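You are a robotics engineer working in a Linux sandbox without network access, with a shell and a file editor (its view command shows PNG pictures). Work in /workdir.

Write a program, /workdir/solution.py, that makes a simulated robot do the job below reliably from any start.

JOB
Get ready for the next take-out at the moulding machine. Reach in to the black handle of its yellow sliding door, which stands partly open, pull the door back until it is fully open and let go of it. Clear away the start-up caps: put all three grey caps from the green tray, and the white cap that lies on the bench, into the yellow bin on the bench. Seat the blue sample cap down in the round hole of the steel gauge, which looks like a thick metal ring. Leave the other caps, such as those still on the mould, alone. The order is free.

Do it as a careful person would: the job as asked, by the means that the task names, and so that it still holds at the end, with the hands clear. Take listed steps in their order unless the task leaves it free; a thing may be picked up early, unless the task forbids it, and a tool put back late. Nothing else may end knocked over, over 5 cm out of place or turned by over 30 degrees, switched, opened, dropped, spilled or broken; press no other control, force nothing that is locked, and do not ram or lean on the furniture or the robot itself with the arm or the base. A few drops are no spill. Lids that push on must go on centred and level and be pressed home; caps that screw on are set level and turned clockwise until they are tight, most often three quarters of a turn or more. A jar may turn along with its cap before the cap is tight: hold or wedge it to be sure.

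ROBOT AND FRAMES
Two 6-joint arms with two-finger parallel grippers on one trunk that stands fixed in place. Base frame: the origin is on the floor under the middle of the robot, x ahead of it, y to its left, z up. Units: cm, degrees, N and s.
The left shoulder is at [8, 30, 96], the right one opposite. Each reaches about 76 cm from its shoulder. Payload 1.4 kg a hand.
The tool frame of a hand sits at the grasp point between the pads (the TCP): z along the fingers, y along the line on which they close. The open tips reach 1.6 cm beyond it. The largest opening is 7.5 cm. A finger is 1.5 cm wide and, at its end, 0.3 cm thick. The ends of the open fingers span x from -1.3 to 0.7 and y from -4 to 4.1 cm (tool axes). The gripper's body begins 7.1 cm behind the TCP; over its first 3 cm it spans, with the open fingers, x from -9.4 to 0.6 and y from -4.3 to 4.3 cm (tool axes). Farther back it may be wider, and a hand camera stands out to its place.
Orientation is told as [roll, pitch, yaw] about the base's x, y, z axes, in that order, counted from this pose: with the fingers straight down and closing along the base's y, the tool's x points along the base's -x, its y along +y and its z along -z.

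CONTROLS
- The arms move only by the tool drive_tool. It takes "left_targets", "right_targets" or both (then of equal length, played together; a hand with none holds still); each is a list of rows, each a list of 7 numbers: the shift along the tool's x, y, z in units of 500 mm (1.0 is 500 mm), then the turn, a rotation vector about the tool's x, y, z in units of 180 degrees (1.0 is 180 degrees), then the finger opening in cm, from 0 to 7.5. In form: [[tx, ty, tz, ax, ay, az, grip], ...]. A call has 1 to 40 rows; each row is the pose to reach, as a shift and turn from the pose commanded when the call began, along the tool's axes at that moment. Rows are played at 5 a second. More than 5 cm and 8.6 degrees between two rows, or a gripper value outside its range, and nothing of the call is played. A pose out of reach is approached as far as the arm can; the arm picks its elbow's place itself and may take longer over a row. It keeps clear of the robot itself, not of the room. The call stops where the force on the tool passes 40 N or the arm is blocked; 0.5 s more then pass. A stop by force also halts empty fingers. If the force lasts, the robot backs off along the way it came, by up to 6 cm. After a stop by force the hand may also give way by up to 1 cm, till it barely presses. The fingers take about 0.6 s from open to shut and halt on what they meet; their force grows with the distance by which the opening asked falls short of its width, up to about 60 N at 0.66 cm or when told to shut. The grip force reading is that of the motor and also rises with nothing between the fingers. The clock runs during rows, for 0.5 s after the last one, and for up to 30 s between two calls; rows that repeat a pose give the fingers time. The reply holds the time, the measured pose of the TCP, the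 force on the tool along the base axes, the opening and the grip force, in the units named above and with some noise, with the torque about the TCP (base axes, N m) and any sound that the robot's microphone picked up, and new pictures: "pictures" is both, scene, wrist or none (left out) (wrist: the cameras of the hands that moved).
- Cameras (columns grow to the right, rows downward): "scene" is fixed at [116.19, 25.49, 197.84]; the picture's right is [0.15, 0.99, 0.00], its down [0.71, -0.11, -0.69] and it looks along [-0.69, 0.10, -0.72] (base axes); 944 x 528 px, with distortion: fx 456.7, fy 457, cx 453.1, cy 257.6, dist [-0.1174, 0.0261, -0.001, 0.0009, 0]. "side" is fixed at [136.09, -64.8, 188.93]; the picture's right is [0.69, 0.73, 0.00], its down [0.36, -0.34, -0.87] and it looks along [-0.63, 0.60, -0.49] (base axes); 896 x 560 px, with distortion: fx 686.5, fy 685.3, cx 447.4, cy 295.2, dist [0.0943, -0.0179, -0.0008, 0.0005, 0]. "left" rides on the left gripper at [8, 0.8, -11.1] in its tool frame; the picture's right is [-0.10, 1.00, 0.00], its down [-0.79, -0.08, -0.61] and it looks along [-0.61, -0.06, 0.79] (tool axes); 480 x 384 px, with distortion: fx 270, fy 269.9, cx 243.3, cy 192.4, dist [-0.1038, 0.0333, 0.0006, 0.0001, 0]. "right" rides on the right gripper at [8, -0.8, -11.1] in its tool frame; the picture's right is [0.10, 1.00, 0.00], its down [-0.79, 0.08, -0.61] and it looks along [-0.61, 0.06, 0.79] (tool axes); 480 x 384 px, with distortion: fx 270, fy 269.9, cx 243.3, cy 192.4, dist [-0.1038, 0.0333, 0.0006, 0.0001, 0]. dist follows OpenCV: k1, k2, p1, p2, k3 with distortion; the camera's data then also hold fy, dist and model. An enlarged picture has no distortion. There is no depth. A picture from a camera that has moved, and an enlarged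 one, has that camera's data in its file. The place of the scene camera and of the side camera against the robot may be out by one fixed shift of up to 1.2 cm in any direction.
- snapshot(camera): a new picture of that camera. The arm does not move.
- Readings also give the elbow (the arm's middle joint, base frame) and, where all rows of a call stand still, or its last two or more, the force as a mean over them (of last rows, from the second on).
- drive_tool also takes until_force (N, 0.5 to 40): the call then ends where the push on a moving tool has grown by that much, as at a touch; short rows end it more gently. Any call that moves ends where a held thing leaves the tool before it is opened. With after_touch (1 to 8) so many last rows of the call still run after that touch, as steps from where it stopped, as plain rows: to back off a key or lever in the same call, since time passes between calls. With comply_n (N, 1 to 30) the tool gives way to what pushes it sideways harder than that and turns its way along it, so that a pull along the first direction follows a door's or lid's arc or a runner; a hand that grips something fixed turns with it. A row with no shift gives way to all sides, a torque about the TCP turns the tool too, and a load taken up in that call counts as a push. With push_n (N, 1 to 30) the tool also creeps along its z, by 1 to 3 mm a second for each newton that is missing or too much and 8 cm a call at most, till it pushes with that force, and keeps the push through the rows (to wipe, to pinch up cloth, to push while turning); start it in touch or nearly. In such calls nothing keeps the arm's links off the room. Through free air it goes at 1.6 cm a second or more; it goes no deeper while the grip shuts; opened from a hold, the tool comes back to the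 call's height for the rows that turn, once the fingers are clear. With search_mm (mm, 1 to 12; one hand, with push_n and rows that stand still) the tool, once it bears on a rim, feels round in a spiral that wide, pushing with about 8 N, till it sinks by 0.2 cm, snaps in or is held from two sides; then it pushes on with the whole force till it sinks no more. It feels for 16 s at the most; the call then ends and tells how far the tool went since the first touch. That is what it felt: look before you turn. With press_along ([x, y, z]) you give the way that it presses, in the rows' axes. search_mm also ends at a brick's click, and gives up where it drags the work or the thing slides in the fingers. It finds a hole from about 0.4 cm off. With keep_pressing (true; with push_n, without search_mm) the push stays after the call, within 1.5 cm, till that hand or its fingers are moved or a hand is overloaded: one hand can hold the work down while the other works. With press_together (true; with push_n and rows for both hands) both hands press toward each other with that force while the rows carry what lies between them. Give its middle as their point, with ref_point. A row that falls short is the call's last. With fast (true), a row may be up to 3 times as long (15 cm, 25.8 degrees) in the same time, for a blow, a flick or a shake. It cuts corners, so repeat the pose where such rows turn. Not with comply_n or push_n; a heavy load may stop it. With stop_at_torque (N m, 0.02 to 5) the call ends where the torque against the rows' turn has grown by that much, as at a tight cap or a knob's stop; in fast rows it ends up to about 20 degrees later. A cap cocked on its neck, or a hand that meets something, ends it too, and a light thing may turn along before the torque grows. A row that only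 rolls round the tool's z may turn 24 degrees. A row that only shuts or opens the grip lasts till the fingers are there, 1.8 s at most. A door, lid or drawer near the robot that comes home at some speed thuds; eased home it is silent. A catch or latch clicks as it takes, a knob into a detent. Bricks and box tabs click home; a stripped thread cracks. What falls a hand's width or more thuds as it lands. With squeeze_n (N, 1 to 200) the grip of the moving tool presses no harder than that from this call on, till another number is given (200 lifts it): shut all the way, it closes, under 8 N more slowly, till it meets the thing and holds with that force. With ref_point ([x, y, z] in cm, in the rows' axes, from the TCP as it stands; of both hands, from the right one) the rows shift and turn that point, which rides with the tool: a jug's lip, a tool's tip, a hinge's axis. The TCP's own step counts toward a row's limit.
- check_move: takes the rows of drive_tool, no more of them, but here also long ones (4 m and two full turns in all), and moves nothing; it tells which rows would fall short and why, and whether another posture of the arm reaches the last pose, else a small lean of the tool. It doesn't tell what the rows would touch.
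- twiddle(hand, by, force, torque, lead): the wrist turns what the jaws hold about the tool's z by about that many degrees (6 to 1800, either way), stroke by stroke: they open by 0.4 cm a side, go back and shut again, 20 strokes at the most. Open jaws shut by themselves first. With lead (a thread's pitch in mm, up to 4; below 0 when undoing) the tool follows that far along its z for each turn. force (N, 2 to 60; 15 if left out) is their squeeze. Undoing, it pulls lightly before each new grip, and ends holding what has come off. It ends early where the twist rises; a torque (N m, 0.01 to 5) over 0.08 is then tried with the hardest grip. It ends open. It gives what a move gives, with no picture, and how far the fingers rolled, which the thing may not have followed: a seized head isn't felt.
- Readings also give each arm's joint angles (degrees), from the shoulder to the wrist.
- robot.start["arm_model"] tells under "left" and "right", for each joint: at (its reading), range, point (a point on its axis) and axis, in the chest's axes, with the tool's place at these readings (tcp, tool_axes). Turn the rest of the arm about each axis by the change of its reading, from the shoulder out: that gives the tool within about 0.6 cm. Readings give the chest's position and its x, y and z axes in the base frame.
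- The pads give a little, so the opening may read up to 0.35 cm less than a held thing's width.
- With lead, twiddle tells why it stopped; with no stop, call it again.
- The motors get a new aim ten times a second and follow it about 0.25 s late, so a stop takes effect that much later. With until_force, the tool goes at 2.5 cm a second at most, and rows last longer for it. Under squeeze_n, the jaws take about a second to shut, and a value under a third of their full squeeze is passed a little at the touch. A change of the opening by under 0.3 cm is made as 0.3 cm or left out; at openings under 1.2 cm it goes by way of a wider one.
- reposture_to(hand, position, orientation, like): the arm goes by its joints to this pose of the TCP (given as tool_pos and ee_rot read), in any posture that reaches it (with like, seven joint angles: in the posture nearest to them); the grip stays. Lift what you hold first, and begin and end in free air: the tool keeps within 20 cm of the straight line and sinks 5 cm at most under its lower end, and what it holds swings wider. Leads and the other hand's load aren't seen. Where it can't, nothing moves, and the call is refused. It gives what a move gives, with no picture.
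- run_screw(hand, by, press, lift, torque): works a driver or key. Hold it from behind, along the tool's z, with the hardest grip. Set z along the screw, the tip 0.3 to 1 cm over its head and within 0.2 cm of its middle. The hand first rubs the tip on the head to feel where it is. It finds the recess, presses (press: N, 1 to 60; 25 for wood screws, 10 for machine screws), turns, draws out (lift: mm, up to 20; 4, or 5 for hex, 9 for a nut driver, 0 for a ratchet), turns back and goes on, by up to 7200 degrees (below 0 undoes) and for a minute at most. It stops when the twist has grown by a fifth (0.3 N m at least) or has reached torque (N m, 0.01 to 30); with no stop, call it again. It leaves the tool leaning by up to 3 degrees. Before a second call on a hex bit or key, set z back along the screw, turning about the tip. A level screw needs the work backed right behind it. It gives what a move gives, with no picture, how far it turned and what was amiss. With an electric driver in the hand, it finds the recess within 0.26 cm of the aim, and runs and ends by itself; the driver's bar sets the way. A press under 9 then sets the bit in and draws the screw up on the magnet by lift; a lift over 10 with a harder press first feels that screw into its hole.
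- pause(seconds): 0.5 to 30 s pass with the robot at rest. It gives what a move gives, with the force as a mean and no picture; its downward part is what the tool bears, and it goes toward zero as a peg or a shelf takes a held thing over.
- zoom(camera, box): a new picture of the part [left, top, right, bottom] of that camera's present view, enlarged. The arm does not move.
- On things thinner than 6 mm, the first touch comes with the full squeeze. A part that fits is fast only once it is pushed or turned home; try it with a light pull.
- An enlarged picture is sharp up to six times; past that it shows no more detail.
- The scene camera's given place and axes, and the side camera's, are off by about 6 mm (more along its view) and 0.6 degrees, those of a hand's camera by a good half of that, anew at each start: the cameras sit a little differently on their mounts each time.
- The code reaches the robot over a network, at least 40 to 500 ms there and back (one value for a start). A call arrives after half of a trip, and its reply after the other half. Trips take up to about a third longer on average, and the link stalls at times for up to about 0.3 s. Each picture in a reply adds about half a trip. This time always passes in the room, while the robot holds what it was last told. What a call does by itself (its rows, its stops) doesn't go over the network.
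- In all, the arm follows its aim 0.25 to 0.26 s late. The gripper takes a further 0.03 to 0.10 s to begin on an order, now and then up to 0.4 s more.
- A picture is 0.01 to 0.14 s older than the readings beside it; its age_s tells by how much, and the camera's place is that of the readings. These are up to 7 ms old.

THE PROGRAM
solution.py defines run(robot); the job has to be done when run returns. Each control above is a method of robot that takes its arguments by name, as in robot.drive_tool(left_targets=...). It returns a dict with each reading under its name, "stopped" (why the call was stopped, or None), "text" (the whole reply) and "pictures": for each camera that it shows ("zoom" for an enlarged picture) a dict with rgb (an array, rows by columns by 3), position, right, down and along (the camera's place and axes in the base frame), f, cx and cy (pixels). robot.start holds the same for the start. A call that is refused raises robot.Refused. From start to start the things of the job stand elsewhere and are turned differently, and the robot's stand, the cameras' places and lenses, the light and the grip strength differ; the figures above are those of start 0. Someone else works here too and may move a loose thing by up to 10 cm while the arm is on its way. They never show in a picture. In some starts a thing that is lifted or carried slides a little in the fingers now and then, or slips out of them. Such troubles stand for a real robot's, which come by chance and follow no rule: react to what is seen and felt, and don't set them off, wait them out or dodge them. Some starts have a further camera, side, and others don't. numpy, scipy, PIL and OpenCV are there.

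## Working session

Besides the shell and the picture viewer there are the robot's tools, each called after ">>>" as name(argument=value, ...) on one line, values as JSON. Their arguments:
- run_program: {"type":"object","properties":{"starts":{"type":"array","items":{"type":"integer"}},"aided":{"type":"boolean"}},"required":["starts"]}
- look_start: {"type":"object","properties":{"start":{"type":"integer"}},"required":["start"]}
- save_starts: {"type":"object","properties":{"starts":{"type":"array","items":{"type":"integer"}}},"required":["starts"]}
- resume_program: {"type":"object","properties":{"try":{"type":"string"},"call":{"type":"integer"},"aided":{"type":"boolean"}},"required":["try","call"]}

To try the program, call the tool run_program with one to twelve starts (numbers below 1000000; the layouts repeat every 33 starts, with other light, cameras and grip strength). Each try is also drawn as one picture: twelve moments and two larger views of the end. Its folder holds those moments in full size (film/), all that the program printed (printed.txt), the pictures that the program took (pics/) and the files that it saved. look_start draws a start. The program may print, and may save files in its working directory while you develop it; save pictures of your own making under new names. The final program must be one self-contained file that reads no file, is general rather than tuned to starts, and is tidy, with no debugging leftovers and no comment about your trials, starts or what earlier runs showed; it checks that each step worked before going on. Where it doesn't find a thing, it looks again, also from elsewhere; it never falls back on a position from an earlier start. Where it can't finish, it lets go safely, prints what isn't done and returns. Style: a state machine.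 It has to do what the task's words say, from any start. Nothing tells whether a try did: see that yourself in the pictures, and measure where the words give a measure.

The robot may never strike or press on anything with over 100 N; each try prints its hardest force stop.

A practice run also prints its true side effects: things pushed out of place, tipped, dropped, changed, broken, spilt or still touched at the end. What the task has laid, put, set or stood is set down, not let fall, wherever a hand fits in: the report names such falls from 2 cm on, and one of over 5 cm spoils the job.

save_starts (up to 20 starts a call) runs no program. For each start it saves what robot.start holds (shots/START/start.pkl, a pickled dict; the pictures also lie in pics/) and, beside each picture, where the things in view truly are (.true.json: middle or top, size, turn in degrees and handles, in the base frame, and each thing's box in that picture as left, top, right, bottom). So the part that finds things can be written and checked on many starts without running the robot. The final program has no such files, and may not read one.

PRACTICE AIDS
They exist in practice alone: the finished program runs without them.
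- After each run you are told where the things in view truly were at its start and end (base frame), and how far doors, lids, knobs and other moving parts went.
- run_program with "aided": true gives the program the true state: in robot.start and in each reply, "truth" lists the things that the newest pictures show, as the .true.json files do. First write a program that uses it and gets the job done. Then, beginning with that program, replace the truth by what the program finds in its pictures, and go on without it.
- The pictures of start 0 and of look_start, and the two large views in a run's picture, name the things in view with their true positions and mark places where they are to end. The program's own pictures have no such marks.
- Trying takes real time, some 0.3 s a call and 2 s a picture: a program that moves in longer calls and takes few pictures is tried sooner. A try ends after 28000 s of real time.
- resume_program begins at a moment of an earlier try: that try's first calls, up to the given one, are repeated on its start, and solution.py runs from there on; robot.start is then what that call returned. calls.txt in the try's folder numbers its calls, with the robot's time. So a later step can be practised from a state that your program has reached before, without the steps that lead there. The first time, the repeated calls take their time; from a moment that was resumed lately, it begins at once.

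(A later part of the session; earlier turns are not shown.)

```bash
cd /workdir && wc -l parts/* && cat parts/1_geometry* parts/2_vision*
```

```text
  251 parts/1_geometry.py
  405 parts/2_vision.py
  104 parts/3_door.py
  297 parts/4_scene.py
  105 parts/5_arm.py
  293 parts/6_plan.py
  471 parts/7_job.py
 1926 total
"""Get the moulding machine ready for the next take-out.

The robot pulls the sliding door fully open, sets the start-up caps down in the
yellow bin and seats the blue sample cap in the gauge.  One Kalman filter holds
the places of the things together with the errors of the hands and cameras, and
every picture updates it.  Grasps and ways are searched against a model of the
arm, and a state machine (class Job) runs the steps and checks each of them.

Units: cm, N and s; joint angles and headings in degrees, other turns in radians.
Poses are 4 x 4 matrices, and most functions take whole stacks of them.
"""
from collections import Counter
from functools import lru_cache
from itertools import combinations, product
from typing import NamedTuple

import cv2
import numpy as np
from scipy.spatial import ConvexHull
from scipy.spatial.transform import Rotation

SIDES = ("left", "right")
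UP = np.array([0.0, 0.0, 1.0])
BENCH = 74.0                                # height of the bench top
WORK_AREA = (22.0, 88.0, -40.0, 72.0)       # x and y limits of where things are sought


# ----------------------------------------------------------------------------- poses

def pose(position=(0, 0, 0), axes=np.eye(3)):
    position, axes = np.asarray(position, float), np.asarray(axes, float)
    T = np.zeros(np.broadcast_shapes(position.shape[:-1], axes.shape[:-2]) + (4, 4))
    T[..., :3, :3], T[..., :3, 3], T[..., 3, 3] = axes, position, 1
    return T


def place(T):
    return T[..., :3, 3]


def axes(T):
    return T[..., :3, :3]


def inverse(T):
    back = np.swapaxes(axes(T), -1, -2)
    return pose(-(back @ place(T)[..., None])[..., 0], back)


def carry(T, points):
    """Rows of points, taken from the frame T into its parent's frame."""
    return points @ np.swapaxes(axes(T), -1, -2) + place(T)[..., None, :]


def turn(vector):
    return Rotation.from_rotvec(vector).as_matrix()


def turn_between(A, B):
    """The rotation vector, in A's axes, that turns A into B."""
    return Rotation.from_matrix(np.swapaxes(axes(A), -1, -2) @ axes(B)).as_rotvec()


def spin(axis, degrees):
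    """Rotation matrices about the x (0), y (1) or z (2) axis."""
    angle = np.radians(degrees)
    i, j = (axis + 1) % 3, (axis + 2) % 3
    R = np.zeros(np.shape(angle) + (3, 3))
    R[..., axis, axis], R[..., i, i], R[..., j, j] = 1, np.cos(angle), np.cos(angle)
    R[..., j, i], R[..., i, j] = np.sin(angle), -np.sin(angle)
    return R


def shifted(T, by):
    return pose(place(T) + by, axes(T))


def between(A, B, shares):
    """Poses on the straight way from A to B."""
    shares = np.asarray(shares, float)[:, None]
    return pose(place(A) + shares * (place(B) - place(A)), axes(A) @ turn(shares * turn_between(A, B)))


def length(vectors):
    return np.linalg.norm(vectors, axis=-1)


def tilt(T):
    """How far a frame's z axis is from upright, in degrees."""
    return np.degrees(np.arccos(np.clip(T[..., 2, 2], -1, 1)))


# ----------------------------------------------------------------------------- the arm's build

FINGERS_DOWN = np.diag([-1.0, 1.0, -1.0])
SHOULDER = {"left": np.array([6.0, 30.0, 96.0]), "right": np.array([6.0, -30.0, 96.0])}
SHOULDER_OFFSET, UPPER_ARM, FOREARM, WRIST, HAND, HAND_OFFSET = 2.0, 26.40, 25.22, 7.40, 16.63, 4.40
FOREARM_BEND = 13.76
JOINT_LOW = np.array([-148.0, -88.0, 16.0, -86.0, -88.0, -118.0])
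JOINT_HIGH = np.array([148.0, 118.0, 175.0, 86.0, 88.0, 118.0])
WIDEST = 7.5


def hand_axes(heading, lean):
    """Tool axes with a level closing line and the fingers leaning forward from straight down."""
    return spin(2, heading) @ spin(1, -np.asarray(lean)) @ FINGERS_DOWN


def solve_arm(side, T):
    """Joint angles (base, shoulder, elbow, pitch, swing, roll) for tool poses; NaN out of reach."""
    wrist = place(T) - HAND * T[..., :3, 2] - HAND_OFFSET * T[..., :3, 0] - SHOULDER[side]
    base = np.degrees(np.arctan2(wrist[..., 1], wrist[..., 0]))
    R = spin(2, -base) @ axes(T)
    pitch = (np.degrees(np.arctan2(R[..., 0, 2], R[..., 2, 2])) + 70) % 360 - 70
    swing = np.degrees(np.arcsin(np.clip(R[..., 1, 2], -1, 1)))
    R = spin(1, -pitch) @ R
    roll = np.degrees(np.arctan2(-R[..., 0, 1], R[..., 0, 0]))
    out = length(wrist[..., :2]) - SHOULDER_OFFSET - WRIST * np.sin(np.radians(pitch))
    up = wrist[..., 2] - WRIST * np.cos(np.radians(pitch))
    cosine = (out ** 2 + up ** 2 - UPPER_ARM ** 2 - FOREARM ** 2) / (2 * UPPER_ARM * FOREARM)
    bend = np.arccos(np.where(np.abs(cosine) <= 1, cosine, np.nan))
    shoulder = np.degrees(np.arctan2(out, up) - np.arctan2(FOREARM * np.sin(bend), UPPER_ARM + FOREARM * np.cos(bend)))
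    elbow = np.degrees(bend) + FOREARM_BEND
    return np.stack([base, shoulder, elbow, pitch - shoulder - elbow, swing, roll], -1)


def joint_room(q):
    """Degrees left to the nearest joint limit; far below zero out of reach."""
    return np.nan_to_num(np.minimum(q - JOINT_LOW, JOINT_HIGH - q).min(-1), nan=-99.0)


def place_arm(side, q):
    """The tool pose, and the centres of balls that cover the links, for joint angles."""
    base, shoulder, elbow, pitch, swing, roll = np.moveaxis(q, -1, 0)
    plane = spin(2, base)

    def along(angle):
        return (plane @ spin(1, angle))[..., 2]

    root = SHOULDER[side] + SHOULDER_OFFSET * plane[..., 0]
    middle = root + UPPER_ARM * along(shoulder)
    knee = middle + 7.5 * along(shoulder + elbow - 55)
    wrist = middle + FOREARM * along(shoulder + elbow - FOREARM_BEND)
    hinge = wrist + WRIST * along(shoulder + elbow + pitch)
    R = plane @ spin(1, shoulder + elbow + pitch) @ spin(0, -swing) @ spin(2, roll)
    links = ((root, middle, 6), (knee, wrist, 6), (wrist, hinge, 2), (hinge, hinge + 6 * R[..., 2], 3))
    balls = [a + (b - a) * (k + 1) / n for a, b, n in links for k in range(n)] + [root, knee]
    balls.append(hinge - 5 * (plane @ spin(1, shoulder + elbow + pitch))[..., 0])
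    return pose(hinge + HAND * R[..., 2] + HAND_OFFSET * R[..., 0], R), np.stack(balls, -2)


LINK_RADIUS = np.array([4.5] * 13 + [4.0, 3.5, 3.5, 3.5] + [5.5, 4.5, 4.5])


def block(xs, ys, zs):
    return np.array([(x, y, z) for x in xs for y in ys for z in zs], float)


def hand_parts(gap, camera=False):
    """The gripper as convex pieces, each given by its corners in the tool frame."""
    g = gap / 2
    sections = [block((0.7, back), (g, g + thick), (z,)) for z, back, thick in
                ((1.6, -0.4, 0.25), (-1.0, -3.0, 0.67), (-3.2, -5.2, 1.56), (-4.8, -9.3, 2.25), (-6.0, -9.3, 2.4))]
    finger = [np.vstack(pair) for pair in zip(sections, sections[1:])]
    wide = max(g + 2.4, 4.6)
    parts = finger + [part * (1, -1, 1) for part in finger]
    parts += [block((0.7, -9.4), (-wide, wide), (-5.6, -7.0)), block((0.3, -9.4), (-4.6, 4.6), (-7.0, -8.3)),
              block((-1.5, -7.3), (-3.2, 3.2), (-8.3, -14.0))]
    if camera:
        parts += [block((7.0, 10.2), (-2.4, 2.4), (-10.3, -13.5)), block((-1.5, 7.0), (-1.3, 1.3), (-11.2, -12.6))]
    return parts


@lru_cache(maxsize=None)
def hand_points(gap):
    """Points spread over the gripper and its camera, for testing clearances."""
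    points = np.vstack([part for part in hand_parts(gap, camera=True)] +
                       [np.linspace(a, b, int(length(b - a) / 0.4) + 2)
                        for part in hand_parts(gap, camera=True) for a, b in combinations(part, 2)])
    cell = np.where(points[:, 2:] > -1.1, 0.5, np.where(points[:, 2:] > -6.1, 1.1, 1.8))
    return points[np.unique(np.c_[np.round(points / cell), cell], axis=0, return_index=True)[1]]


# ----------------------------------------------------------------------------- shapes of the things

RIM, FOOT, DARK, PAINT = range(4)


class Edges:
    """Points on the visible edges of a shape, each with its direction, outward normal, band width and kind."""

    def __init__(self, rows):
        rows = np.vstack(rows)
        self.points, self.tangents, self.normals = rows[:, 0:3], rows[:, 3:6], rows[:, 6:9]
        self.widths, self.kinds = rows[:, 9], rows[:, 10].astype(int)


class Vessel(Edges):
    """An open vessel with upright walls, whose plan is a rounded rectangle or a circle."""

    def __init__(self, half, corner, wall, height, floor, count, lines):
        self.half, self.corner, self.wall, self.height, self.floor = np.array(half), corner, wall, height, floor
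        self.round = corner == half[0]
        self.plan, self.outward = self.outline(count)
        super().__init__([np.c_[self.plan - inset * self.outward + z * UP, np.cross(UP, self.outward), self.outward,
                                np.tile((width, kind), (count, 1))] for inset, z, width, kind in lines])

    def outline(self, count):
        normals = spin(2, np.arange(0.5, 361))[..., 0]
        points = np.sign(normals) * np.r_[self.half - self.corner, 0] + self.corner * normals
        way = np.r_[0, np.cumsum(length(np.diff(points, axis=0)))]
        at = (np.arange(count) + 0.5) * way[-1] / count
        return [np.stack([np.interp(at, way, column) for column in table.T], 1) for table in (points, normals)]

    def beyond(self, points):
        """How far points lie outside the outer wall, seen from above."""
        x = np.abs(points[..., 0]) - (self.half[0] - self.corner)
        y = np.abs(points[..., 1]) - (self.half[1] - self.corner)
        return np.hypot(np.maximum(x, 0), np.maximum(y, 0)) + np.minimum(np.maximum(x, y), 0) - self.corner

    def aside(self, points):
        """Distance, seen from above, of points from the wall of a box or from the whole of a round thing."""
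        beyond = self.beyond(points)
        return beyond if self.round else np.abs(beyond + self.wall / 2) - self.wall / 2

    def clearance(self, points):
        aside, above = self.aside(points), points[..., 2] - self.height
        return np.hypot(np.maximum(aside, 0), np.maximum(above, 0)) + np.minimum(np.maximum(aside, above), 0)


CAP = Vessel((2.85, 2.85), 2.85, 0.2, 2.6, 0.15, 48, [(0.11, 2.6, 0.12, RIM), (0.03, 0.05, 0, FOOT)])
GAUGE = Vessel((4.6, 4.6), 4.6, 1.7, 2.0, 0.4, 56, [(0.06, 1.97, 0, RIM), (1.62, 1.97, 0, RIM), (0, 0.05, 0, FOOT)])
TRAY = Vessel((14.73, 10.76), 1.39, 0.6, 3.5, 0.4, 120, [(0.3, 3.5, 0.6, RIM), (0.23, 0.1, 0, FOOT)])
BIN = Vessel((10.18, 8.21), 1.35, 0.6, 10.0, 0.4, 96, [(0.3, 10.0, 0.6, RIM), (0.2, 0.1, 0, FOOT)])
CAP_POINTS = np.vstack([CAP.plan[::3], CAP.plan[::3] + CAP.height * UP, CAP.plan[::6] / 2])
MIDDLE = CAP.height / 2 * UP[None]


def finger_edges(gap):
    """The outlines of the two fingers as the hand's camera sees them."""
    g, rows = gap / 2, []
    depths = np.linspace(1.3, -4.6, 14)
    thickness = np.interp(-depths, (-1.5, -0.5, 1.0, 2.5, 4.0, 5.0), (0.235, 0.424, 0.669, 1.26, 1.9, 2.3))
    lines = [(np.c_[np.full(14, 0.7), g + thickness, depths], (0, 1, 0)),
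             (np.linspace((-0.6, g - 0.063, 1.3), (-5.0, g + 0.261, -3.1), 14), (0, -1, 0)),
             (np.linspace((0.7, g + 0.12, 1.5), (0.7, g + 0.18, 1.5), 3), (0, 0, 1))]
    for points, normal in lines:
        tangents = np.gradient(points, axis=0)
        row = np.c_[points, tangents / length(tangents)[:, None], np.tile((*normal, 0, DARK), (len(points), 1))]
        rows += [row, row * ((1, -1, 1) * 3 + (1, 1))]
    return Edges(rows)


# ----------------------------------------------------------------------------- the filter

class Belief:
    """Small corrections to all frames, with their joint covariance."""

    def __init__(self):
        self.mean, self.cov = np.zeros(0), np.zeros((0, 0))

    def grow(self):
        self.mean, self.cov = np.pad(self.mean, (0, 6)), np.pad(self.cov, (0, 6))
        return np.arange(len(self.mean) - 6, len(self.mean))


class Frame:
    """A pose in its parent's frame: a nominal one, and a shift and turn that the filter estimates."""

    colour = None

    def __init__(self, belief, nominal, shift=0.0, degrees=0.0, parent=None):
        self.belief, self.slot = belief, belief.grow()
        self.reset(nominal, shift, degrees, parent)

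    def reset(self, nominal, shift=0.0, degrees=0.0, parent=None):
        self.nominal, self.parent = nominal, parent
        self.belief.mean[self.slot] = self.belief.cov[self.slot] = self.belief.cov[:, self.slot] = 0
        self.loosen(shift, degrees)

    def loosen(self, shift=0.0, degrees=0.0):
        self.belief.cov[self.slot, self.slot] += np.r_[shift * np.ones(3), np.radians(degrees) * np.ones(3)] ** 2

    def correction(self):
        values = self.belief.mean[self.slot]
        return pose(values[:3], cv2.Rodrigues(values[3:])[0])

    @property
    def own(self):
        return self.nominal @ self.correction()

    @property
    def pose(self):
        return self.parent.pose @ self.own if self.parent else self.own

    @property
    def place(self):
        return place(self.pose)

    def slots(self):
        return np.r_[self.slot, self.parent.slots()] if self.parent else self.slot


class Thing(Frame):
    """Something with a shape; its frame lies in the middle of its underside."""

    def __init__(self, belief, kind, shape, *args, **kwargs):
        super().__init__(belief, *args, **kwargs)
        self.kind, self.shape = kind, shape
        self.lost = False       # a camera should have seen it at its place, and did not
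        self.seen = False       # the newest picture showed it
        self.fallen = False     # it slipped from a hand, and may lie either way up
        self.sightings = 0

    @property
    def colour(self):
        return {"tray": "green", "bin": "yellow", "blue": "blue"}.get(self.kind)

    def holds(self, point, margin=0.0):
        """Whether a point lies within the outer wall, seen from above."""
        return self.shape.beyond(carry(inverse(self.pose), np.atleast_2d(point)))[0] < margin


# ----------------------------------------------------------------------------- pictures

def camera_pose(picture):
    return pose(picture["position"], Rotation.from_matrix(
        np.c_[picture["right"], picture["down"], picture["along"]]).as_matrix())


def sample(image, pixels):
    """Values of an image at pixel places of any array shape; zero outside."""
    grid = pixels.astype(np.float32).reshape(-1, pixels.shape[-2], 2)
    return cv2.remap(image, grid, None, cv2.INTER_LINEAR).reshape(pixels.shape[:-1] + image.shape[2:])


def ramp(value, low, high):
    return np.clip((value - low) / (high - low), 0, 1)


def tint(rgb, colour):
    """How clearly pixels have a colour, from 0 to 1."""
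    red, green, blue = np.moveaxis(np.log(rgb + 8), -1, 0)
    if colour == "yellow":
        return ramp(green - blue, 0.3, 0.6) * ramp(red - green, -0.2, -0.05)
    if colour == "green":
        return ramp(green - red, 0.2, 0.45) * ramp(green - blue, 0.0, 0.15)
    return ramp(blue - red, 0.4, 0.7) * ramp(blue - green, 0.15, 0.35)


def grain(image, blur, weak):
< truncated lines 361-404 >
...  cv2.fillConvexPoly(self.free, hull, 0)
            cv2.polylines(self.free, [hull], True, 0, int(2 * margin * self.scale(corners.mean(0))) + 1)

    def from_above(self, height, area, cell):
        """The picture and its mask, laid out on a level plane: rows along x, columns along y."""
        x, y = np.meshgrid(np.arange(area[0], area[1], cell), np.arange(area[2], area[3], cell), indexing="ij")
        pixels = self.project(np.stack([x, y, np.full_like(x, height)], -1))
        return sample(self.image, pixels), (sample(self.free, pixels) > 0.99).astype(np.float32)


# ----------------------------------------------------------------------------- finding things

class Plan:
    """The directions of a picture's edges and its colours, as if all lay on one level plane."""

    def __init__(self, view, height, area, cell):
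        image, free = view.from_above(height, area, cell / 2)
        self.image, self.free = image[::2, ::2], cv2.erode(free, np.ones((5, 5), np.uint8))[::2, ::2]
        self.grain = grain(cv2.GaussianBlur(image, (0, 0), 0.7), 1.2, 0.02)[::2, ::2] * self.free[..., None]
        self.corner, self.cell = np.array([area[0], area[2]]), cell

    def total(self, layer, points, weights):
        """For each cell, the weighted mean of a layer over points set off from it."""
        cells = points[:, :2] / self.cell
        reach = int(np.abs(cells).max()) + 2
        kernel, whole = np.zeros((2 * reach + 1,) * 2, np.float32), np.floor(cells).astype(int)
        for step in ((0, 0), (0, 1), (1, 0), (1, 1)):
            share = (1 - np.abs(cells - whole - step)).prod(1)
            np.add.at(kernel, tuple((whole + step + reach).T), weights * share / len(points))
        return cv2.filter2D(np.ascontiguousarray(layer, np.float32), -1, kernel, borderType=cv2.BORDER_CONSTANT)

    def outline(self, points, normals):
        """For each cell, how well the edges round it follow an outline; one at best."""
        double = 2 * np.arctan2(normals[:, 0], normals[:, 1])
        fit = self.total(self.grain[..., 0], points, np.cos(double)) + self.total(self.grain[..., 1], points, np.sin(double))
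        return fit / np.maximum(self.total(self.free, points, 1.0), 0.65)

    def ring(self, radius):
        normals = spin(2, np.arange(0, 360, 3.0))[..., 0]
        return self.outline(radius * normals, normals)

    def peaks(self, score, least, spacing):
        """Places (x, y) of the best cells, best first."""
        score, found = score.copy(), []
        while score.max() > least and len(found) < 20:
            i, j = np.unravel_index(score.argmax(), score.shape)
            found.append(self.corner + self.cell * np.array([i, j]))
            cv2.circle(score, (int(j), int(i)), int(spacing / self.cell), -1, -1)
        return found


def find_box(view, shape, colour, area):
    """The rough pose of the tray or the bin, by the colour and edges of its rim; None if not seen."""
    image, free = view.from_above(BENCH + shape.height, area, 1.0)
    patch = cv2.blur(tint(image, colour) * free * ramp(image.max(-1), 30, 70), (15, 15))
    if patch.max() < 0.25:
        return None
    best = (0.0, None)
    for _ in range(2):
        i, j = np.unravel_index(patch.argmax(), patch.shape)
        cv2.circle(patch, (int(j), int(i)), 25, 0, -1)
        x, y = area[0] + i, area[2] + j
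        plan = Plan(view, BENCH + shape.height, (x - 32, x + 32, y - 32, y + 32), 0.5)
        coloured, rim = tint(plan.image, colour) * plan.free, shape.plan - shape.wall / 2 * shape.outward
        for heading in np.arange(0, 180, 3.0):
            R = spin(2, heading)
            seen = np.maximum(plan.total(plan.free, rim @ R.T, 1.0), 0.5)
            score = plan.outline(rim @ R.T, shape.outward @ R.T) * (plan.total(coloured, rim @ R.T, 1.0) / seen) ** 2
            if score.max() > best[0]:
                best = (score.max(), pose((*plan.peaks(score, 0, 99)[0], BENCH), R))
        if best[0] > 0.55 or patch.max() < 0.25:
            break
    return best[1] if best[0] > 0.3 else None


def find_rounds(view, area):
    """Candidates for the gauge and for caps: lists of places (x, y)."""
    top, face, foot = (Plan(view, BENCH + z, area, 0.25) for z in (CAP.height + 0.2, GAUGE.height, 0.25))
    gauges = (face.ring(4.55) + face.ring(2.98)) * 0.42 + foot.ring(4.6) * 0.16
    caps = top.ring(2.75) * 0.75 + foot.ring(2.78) * 0.25
    return face.peaks(gauges, 0.45, 6.0), top.peaks(caps, 0.42, 1.2)


def cap_colour(view, T):
    """Blue or plain for a cap at this pose; None if that spot has another colour."""
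    points = carry(T, np.vstack([CAP.plan[::2] * share for share in (0.25, 0.55, 0.8)]) + CAP.height * UP)
    rgb = sample(view.image, view.project(points))[view.shows(points)]
    if len(rgb) < 15 or tint(rgb, "green").mean() > 0.6 or tint(rgb, "yellow").mean() > 0.6:
        return None
    return "blue" if tint(rgb, "blue").mean() > 0.4 else "plain"


# ----------------------------------------------------------------------------- fitting edges

def facing(view, thing):
    """For each edge point, how far its wall faces the camera: from -1 to 1."""
    sight = carry(inverse(thing.pose), place(view.camera.pose)[None]) - thing.shape.points
    return (sight * thing.shape.normals).sum(1) / length(sight[:, :2])


def visible_edges(view, thing, others):
    """Which edge points of a thing the view can show."""
    eye, points = place(view.camera.pose), carry(thing.pose, thing.shape.points)
    ok = ((thing.shape.kinds != FOOT) | (facing(view, thing) > 0.2)) & view.shows(points)
    for other in others:
        if other is not thing and ok.any():
            start, end = carry(inverse(other.pose), points), carry(inverse(other.pose), eye[None])
            rise = np.maximum(end[:, 2] - start[:, 2], 0.1)
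            under, over = (np.clip((z - start[:, 2]) / rise, 0, 1) for z in (0, other.shape.height))
            beyond = other.shape.beyond(start + np.linspace(under, over, 8)[..., None] * (end - start))
            ok &= ~((beyond.min(0) < 0.2) & (beyond.max(0) > -other.shape.wall - 0.2) & (over > 0.004))
            if under.max() > 0:
                ok &= ~((beyond[0] < 0) & (under > 0))
    return ok


class Trace:
    """Chosen edge points of a thing in a picture: their pixel places, outward normals and half band widths."""

    def __init__(self, view, thing, chosen):
        shape, T = thing.shape, thing.pose
        self.view, self.colour, self.kind, points = view, thing.colour, shape.kinds[0], shape.points[chosen]
        self.pixels = view.project(carry(T, points))
        along = view.project(carry(T, points + 0.05 * shape.tangents[chosen])) - self.pixels
        outward = view.project(carry(T, points + 0.05 * shape.normals[chosen])) - self.pixels
        normals = along[:, ::-1] * (1, -1) / (length(along)[:, None] + 1e-9)
        across, widths = (outward * normals).sum(1), shape.widths[chosen]
        self.normals = normals * np.where(across < 0, -1, 1)[:, None]
        self.half = np.where(widths > 0, np.maximum(np.abs(across) * widths * 10, 0.9), 0)[:, None]
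        self.outmost = ((shape.kinds == FOOT) | (facing(view, thing) < 0.05))[chosen, None]

    def spots(self, offsets):
        return self.pixels[:, None] + offsets[..., None] * self.normals[:, None]

    def colours(self, offsets):
        sideways = (self.normals[:, ::-1] * (1, -1))[:, None]
        return sum(sample(self.view.image, self.spots(offsets) + k * sideways) for k in (-1.5, 0, 1.5)) / 3

    def contrast(self, offsets, span):
        outer, inner = self.colours(offsets + span), self.colours(offsets - span)
        if self.kind == DARK:
            return 60 * np.maximum(np.log((outer.max(-1) + 10) / (inner.max(-1) + 10)), 0) * ramp(inner.max(-1), 150, 90)
        if self.kind == PAINT:
            return np.maximum((inner - outer) @ (0.5, 0.5, -1.0), 0)
        return length(outer - inner)

    def plausible(self, offsets, span):
        """Whether the thing's colour lies inside an edge at these offsets, and ends there if the edge is its outline."""
        if not self.colour:
            return 1.0
        inner, outer = (tint(self.colours(offsets + self.half + side * (span + 1.5)), self.colour) for side in (-1, 1))
        return inner * np.where(self.outmost, 1 - outer, 1)

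    def match(self, reach):
        """Seek each edge point along its normal: the places found, and weights from 0 to 1."""
        offsets = reach[:, None] * np.linspace(-1, 1, 25)
        span = np.maximum(reach[:, None] / 24, 0.7)
        strength = (sum(np.sqrt(self.contrast(offsets + side * self.half, span) + 2) for side in (-1, 1)) / 2) ** 2 - 2
        strength *= sample(self.view.free, self.spots(offsets)) > 0.99
        gate = self.plausible(offsets, span) * np.ones_like(strength)
        rows, best = np.arange(len(reach)), np.argmax(strength * gate * np.exp(-np.linspace(-1, 1, 25) ** 2), 1)
        near = np.clip(best[:, None] + np.arange(-3, 4), 1, 23)
        top = near[rows, strength[rows[:, None], near].argmax(1)]
        before, peak, after = (strength[rows, top + k] for k in (-1, 0, 1))
        fraction = np.clip((before - after) / (2 * np.minimum(before + after - 2 * peak, -1e-3)), -1, 1)
        found = offsets[rows, top] + fraction * reach / 12
        weights = np.maximum(peak, 0) / (peak + 8) * gate[rows, best] * (peak >= np.maximum(before, after))
        return self.spots(found[:, None])[:, 0], weights

    def agreement(self):
        """For each edge point, how well the picture's edges run along it there: one at best, zero by chance."""
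        x, y = self.normals.T
        fit = sum((sample(self.view.grain, self.spots(side * self.half))[:, 0] * np.c_[x * x - y * y, 2 * x * y]).sum(1)
                  for side in (-1, 1)) / 2
        return fit * np.ravel(0.4 + 0.6 * self.plausible(0 * self.half, 0.7))


class Fit:
    """One update of the belief from one picture.  It changes the mean; keep() or undo() ends it."""

    def __init__(self, view, things, others=()):
        self.view, self.things, self.others, self.belief = view, things, others, view.camera.belief
        self.prior = self.belief.mean.copy()
        slots = np.unique(np.concatenate([frame.slots() for frame in (view.camera, *things)]))
        self.slots = slots[self.belief.cov[slots, slots] > 0]
        self.information = np.zeros((len(self.slots),) * 2)
        self.quality, self.footing, self.share = (dict.fromkeys(things, 0.0) for _ in range(3))

    def pixels(self, chosen):
        return self.view.project(np.vstack([carry(thing.pose, thing.shape.points[ok]) for thing, ok in chosen.items()]))

    def slopes(self, chosen, normals):
        """How far the chosen edge points move along their normals with each of the corrections."""
        mean, pixels, columns = self.belief.mean, self.pixels(chosen), []
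        for slot in self.slots:
            mean[slot] += 1e-4
            columns.append(((self.pixels(chosen) - pixels) * normals).sum(1) / 1e-4)
            mean[slot] -= 1e-4
        return np.array(columns).T

    def solve(self, slope, miss, weights, reach):
        """Move the mean so that edge points meet the targets that they now miss."""
        mean, slots = self.belief.mean, self.slots
        at_prior, left = miss - slope @ (mean - self.prior)[slots], miss
        for share in (1.0, 0.6, 0.35, 0.25):
            trust = weights / (1 + (left / np.maximum(share * reach, 0.6)) ** 2) ** 2
            self.information = slope.T @ (trust[:, None] * slope)
            self.pull = -np.linalg.solve(np.eye(len(slots)) + self.information @ self.belief.cov[np.ix_(slots, slots)],
                                         slope.T @ (trust * at_prior))
            change = self.belief.cov[:, slots] @ self.pull
            left = at_prior + slope @ change[slots]
        mean[:] = self.prior + change

    def surprise(self):
        """How unlikely the change was beforehand, as a squared number of standard deviations."""
        return float(self.pull @ (self.belief.mean - self.prior)[self.slots])

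    def seed(self, sightings):
        """Start from rough poses at which things were found in this picture."""
        chosen, targets, normals = {}, [], []
        for thing, T in sightings.items():
            points = carry(T, thing.shape.points)
            chosen[thing] = (thing.shape.kinds == RIM) & self.view.shows(points)
            targets.append(self.view.project(points[chosen[thing]]))
            along = self.view.project(points + 0.05 * thing.shape.tangents @ axes(T).T)[chosen[thing]] - targets[-1]
            normals.append(along[:, ::-1] * (1, -1) / (length(along)[:, None] + 1e-9))
        weights = np.concatenate([np.full(ok.sum(), (0.8 / self.view.scale(thing.place)) ** 2) for thing, ok in chosen.items()])
        targets, normals = np.vstack(targets), np.vstack(normals)
        for _ in range(3):
            self.solve(self.slopes(chosen, normals), ((self.pixels(chosen) - targets) * normals).sum(1), weights, 999)
        return self

    def refine(self, widths=(3.0, 2.0, 1.2, 0.6, 0.3, 0.0, 0.0)):
        """Follow the edges in the picture, seeking each over fewer and fewer times its uncertainty."""
        for width in widths:
            chosen = {thing: ok for thing in self.things if (ok := visible_edges(self.view, thing, self.others)).sum() > 5}
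            if not chosen:
                break
            traces = [Trace(self.view, thing, ok) for thing, ok in chosen.items()]
            normals = np.vstack([trace.normals for trace in traces])
            slope = self.slopes(chosen, normals)
            spread = np.sqrt(np.abs((slope @ self.belief.cov[np.ix_(self.slots, self.slots)] * slope).sum(1)))
            reach = np.minimum(2 + width * spread, 45)
            parts = np.split(reach, np.cumsum([len(trace.pixels) for trace in traces])[:-1])
            targets, weights = map(np.concatenate, zip(*(trace.match(part) for trace, part in zip(traces, parts))))
            weights *= np.concatenate([np.where(thing.shape.kinds[ok] == FOOT, 0.6 if thing.colour else 0.3, 1.0)
                                       for thing, ok in chosen.items()]) / (1.5 + (0.2 * reach) ** 2)
            self.solve(slope, ((self.pixels(chosen) - targets) * normals).sum(1), weights, reach)
        for thing, ok in chosen.items():
            fit, main = Trace(self.view, thing, ok).agreement(), thing.shape.kinds[ok] != FOOT
            self.share[thing] = main.sum() / (thing.shape.kinds != FOOT).sum()
            self.quality[thing], self.footing[thing] = (fit[part].mean() if part.any() else 0.0 for part in (main, ~main))
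        return self

    def keep(self):
        cov, slots = self.belief.cov, self.slots
        gain = np.linalg.solve(np.eye(len(slots)) + self.information @ cov[np.ix_(slots, slots)], self.information)
        cov -= cov[:, slots] @ gain @ cov[slots]
        cov[:] = (cov + cov.T) / 2

    def undo(self):
        self.belief.mean[:len(self.prior)] = self.prior
```

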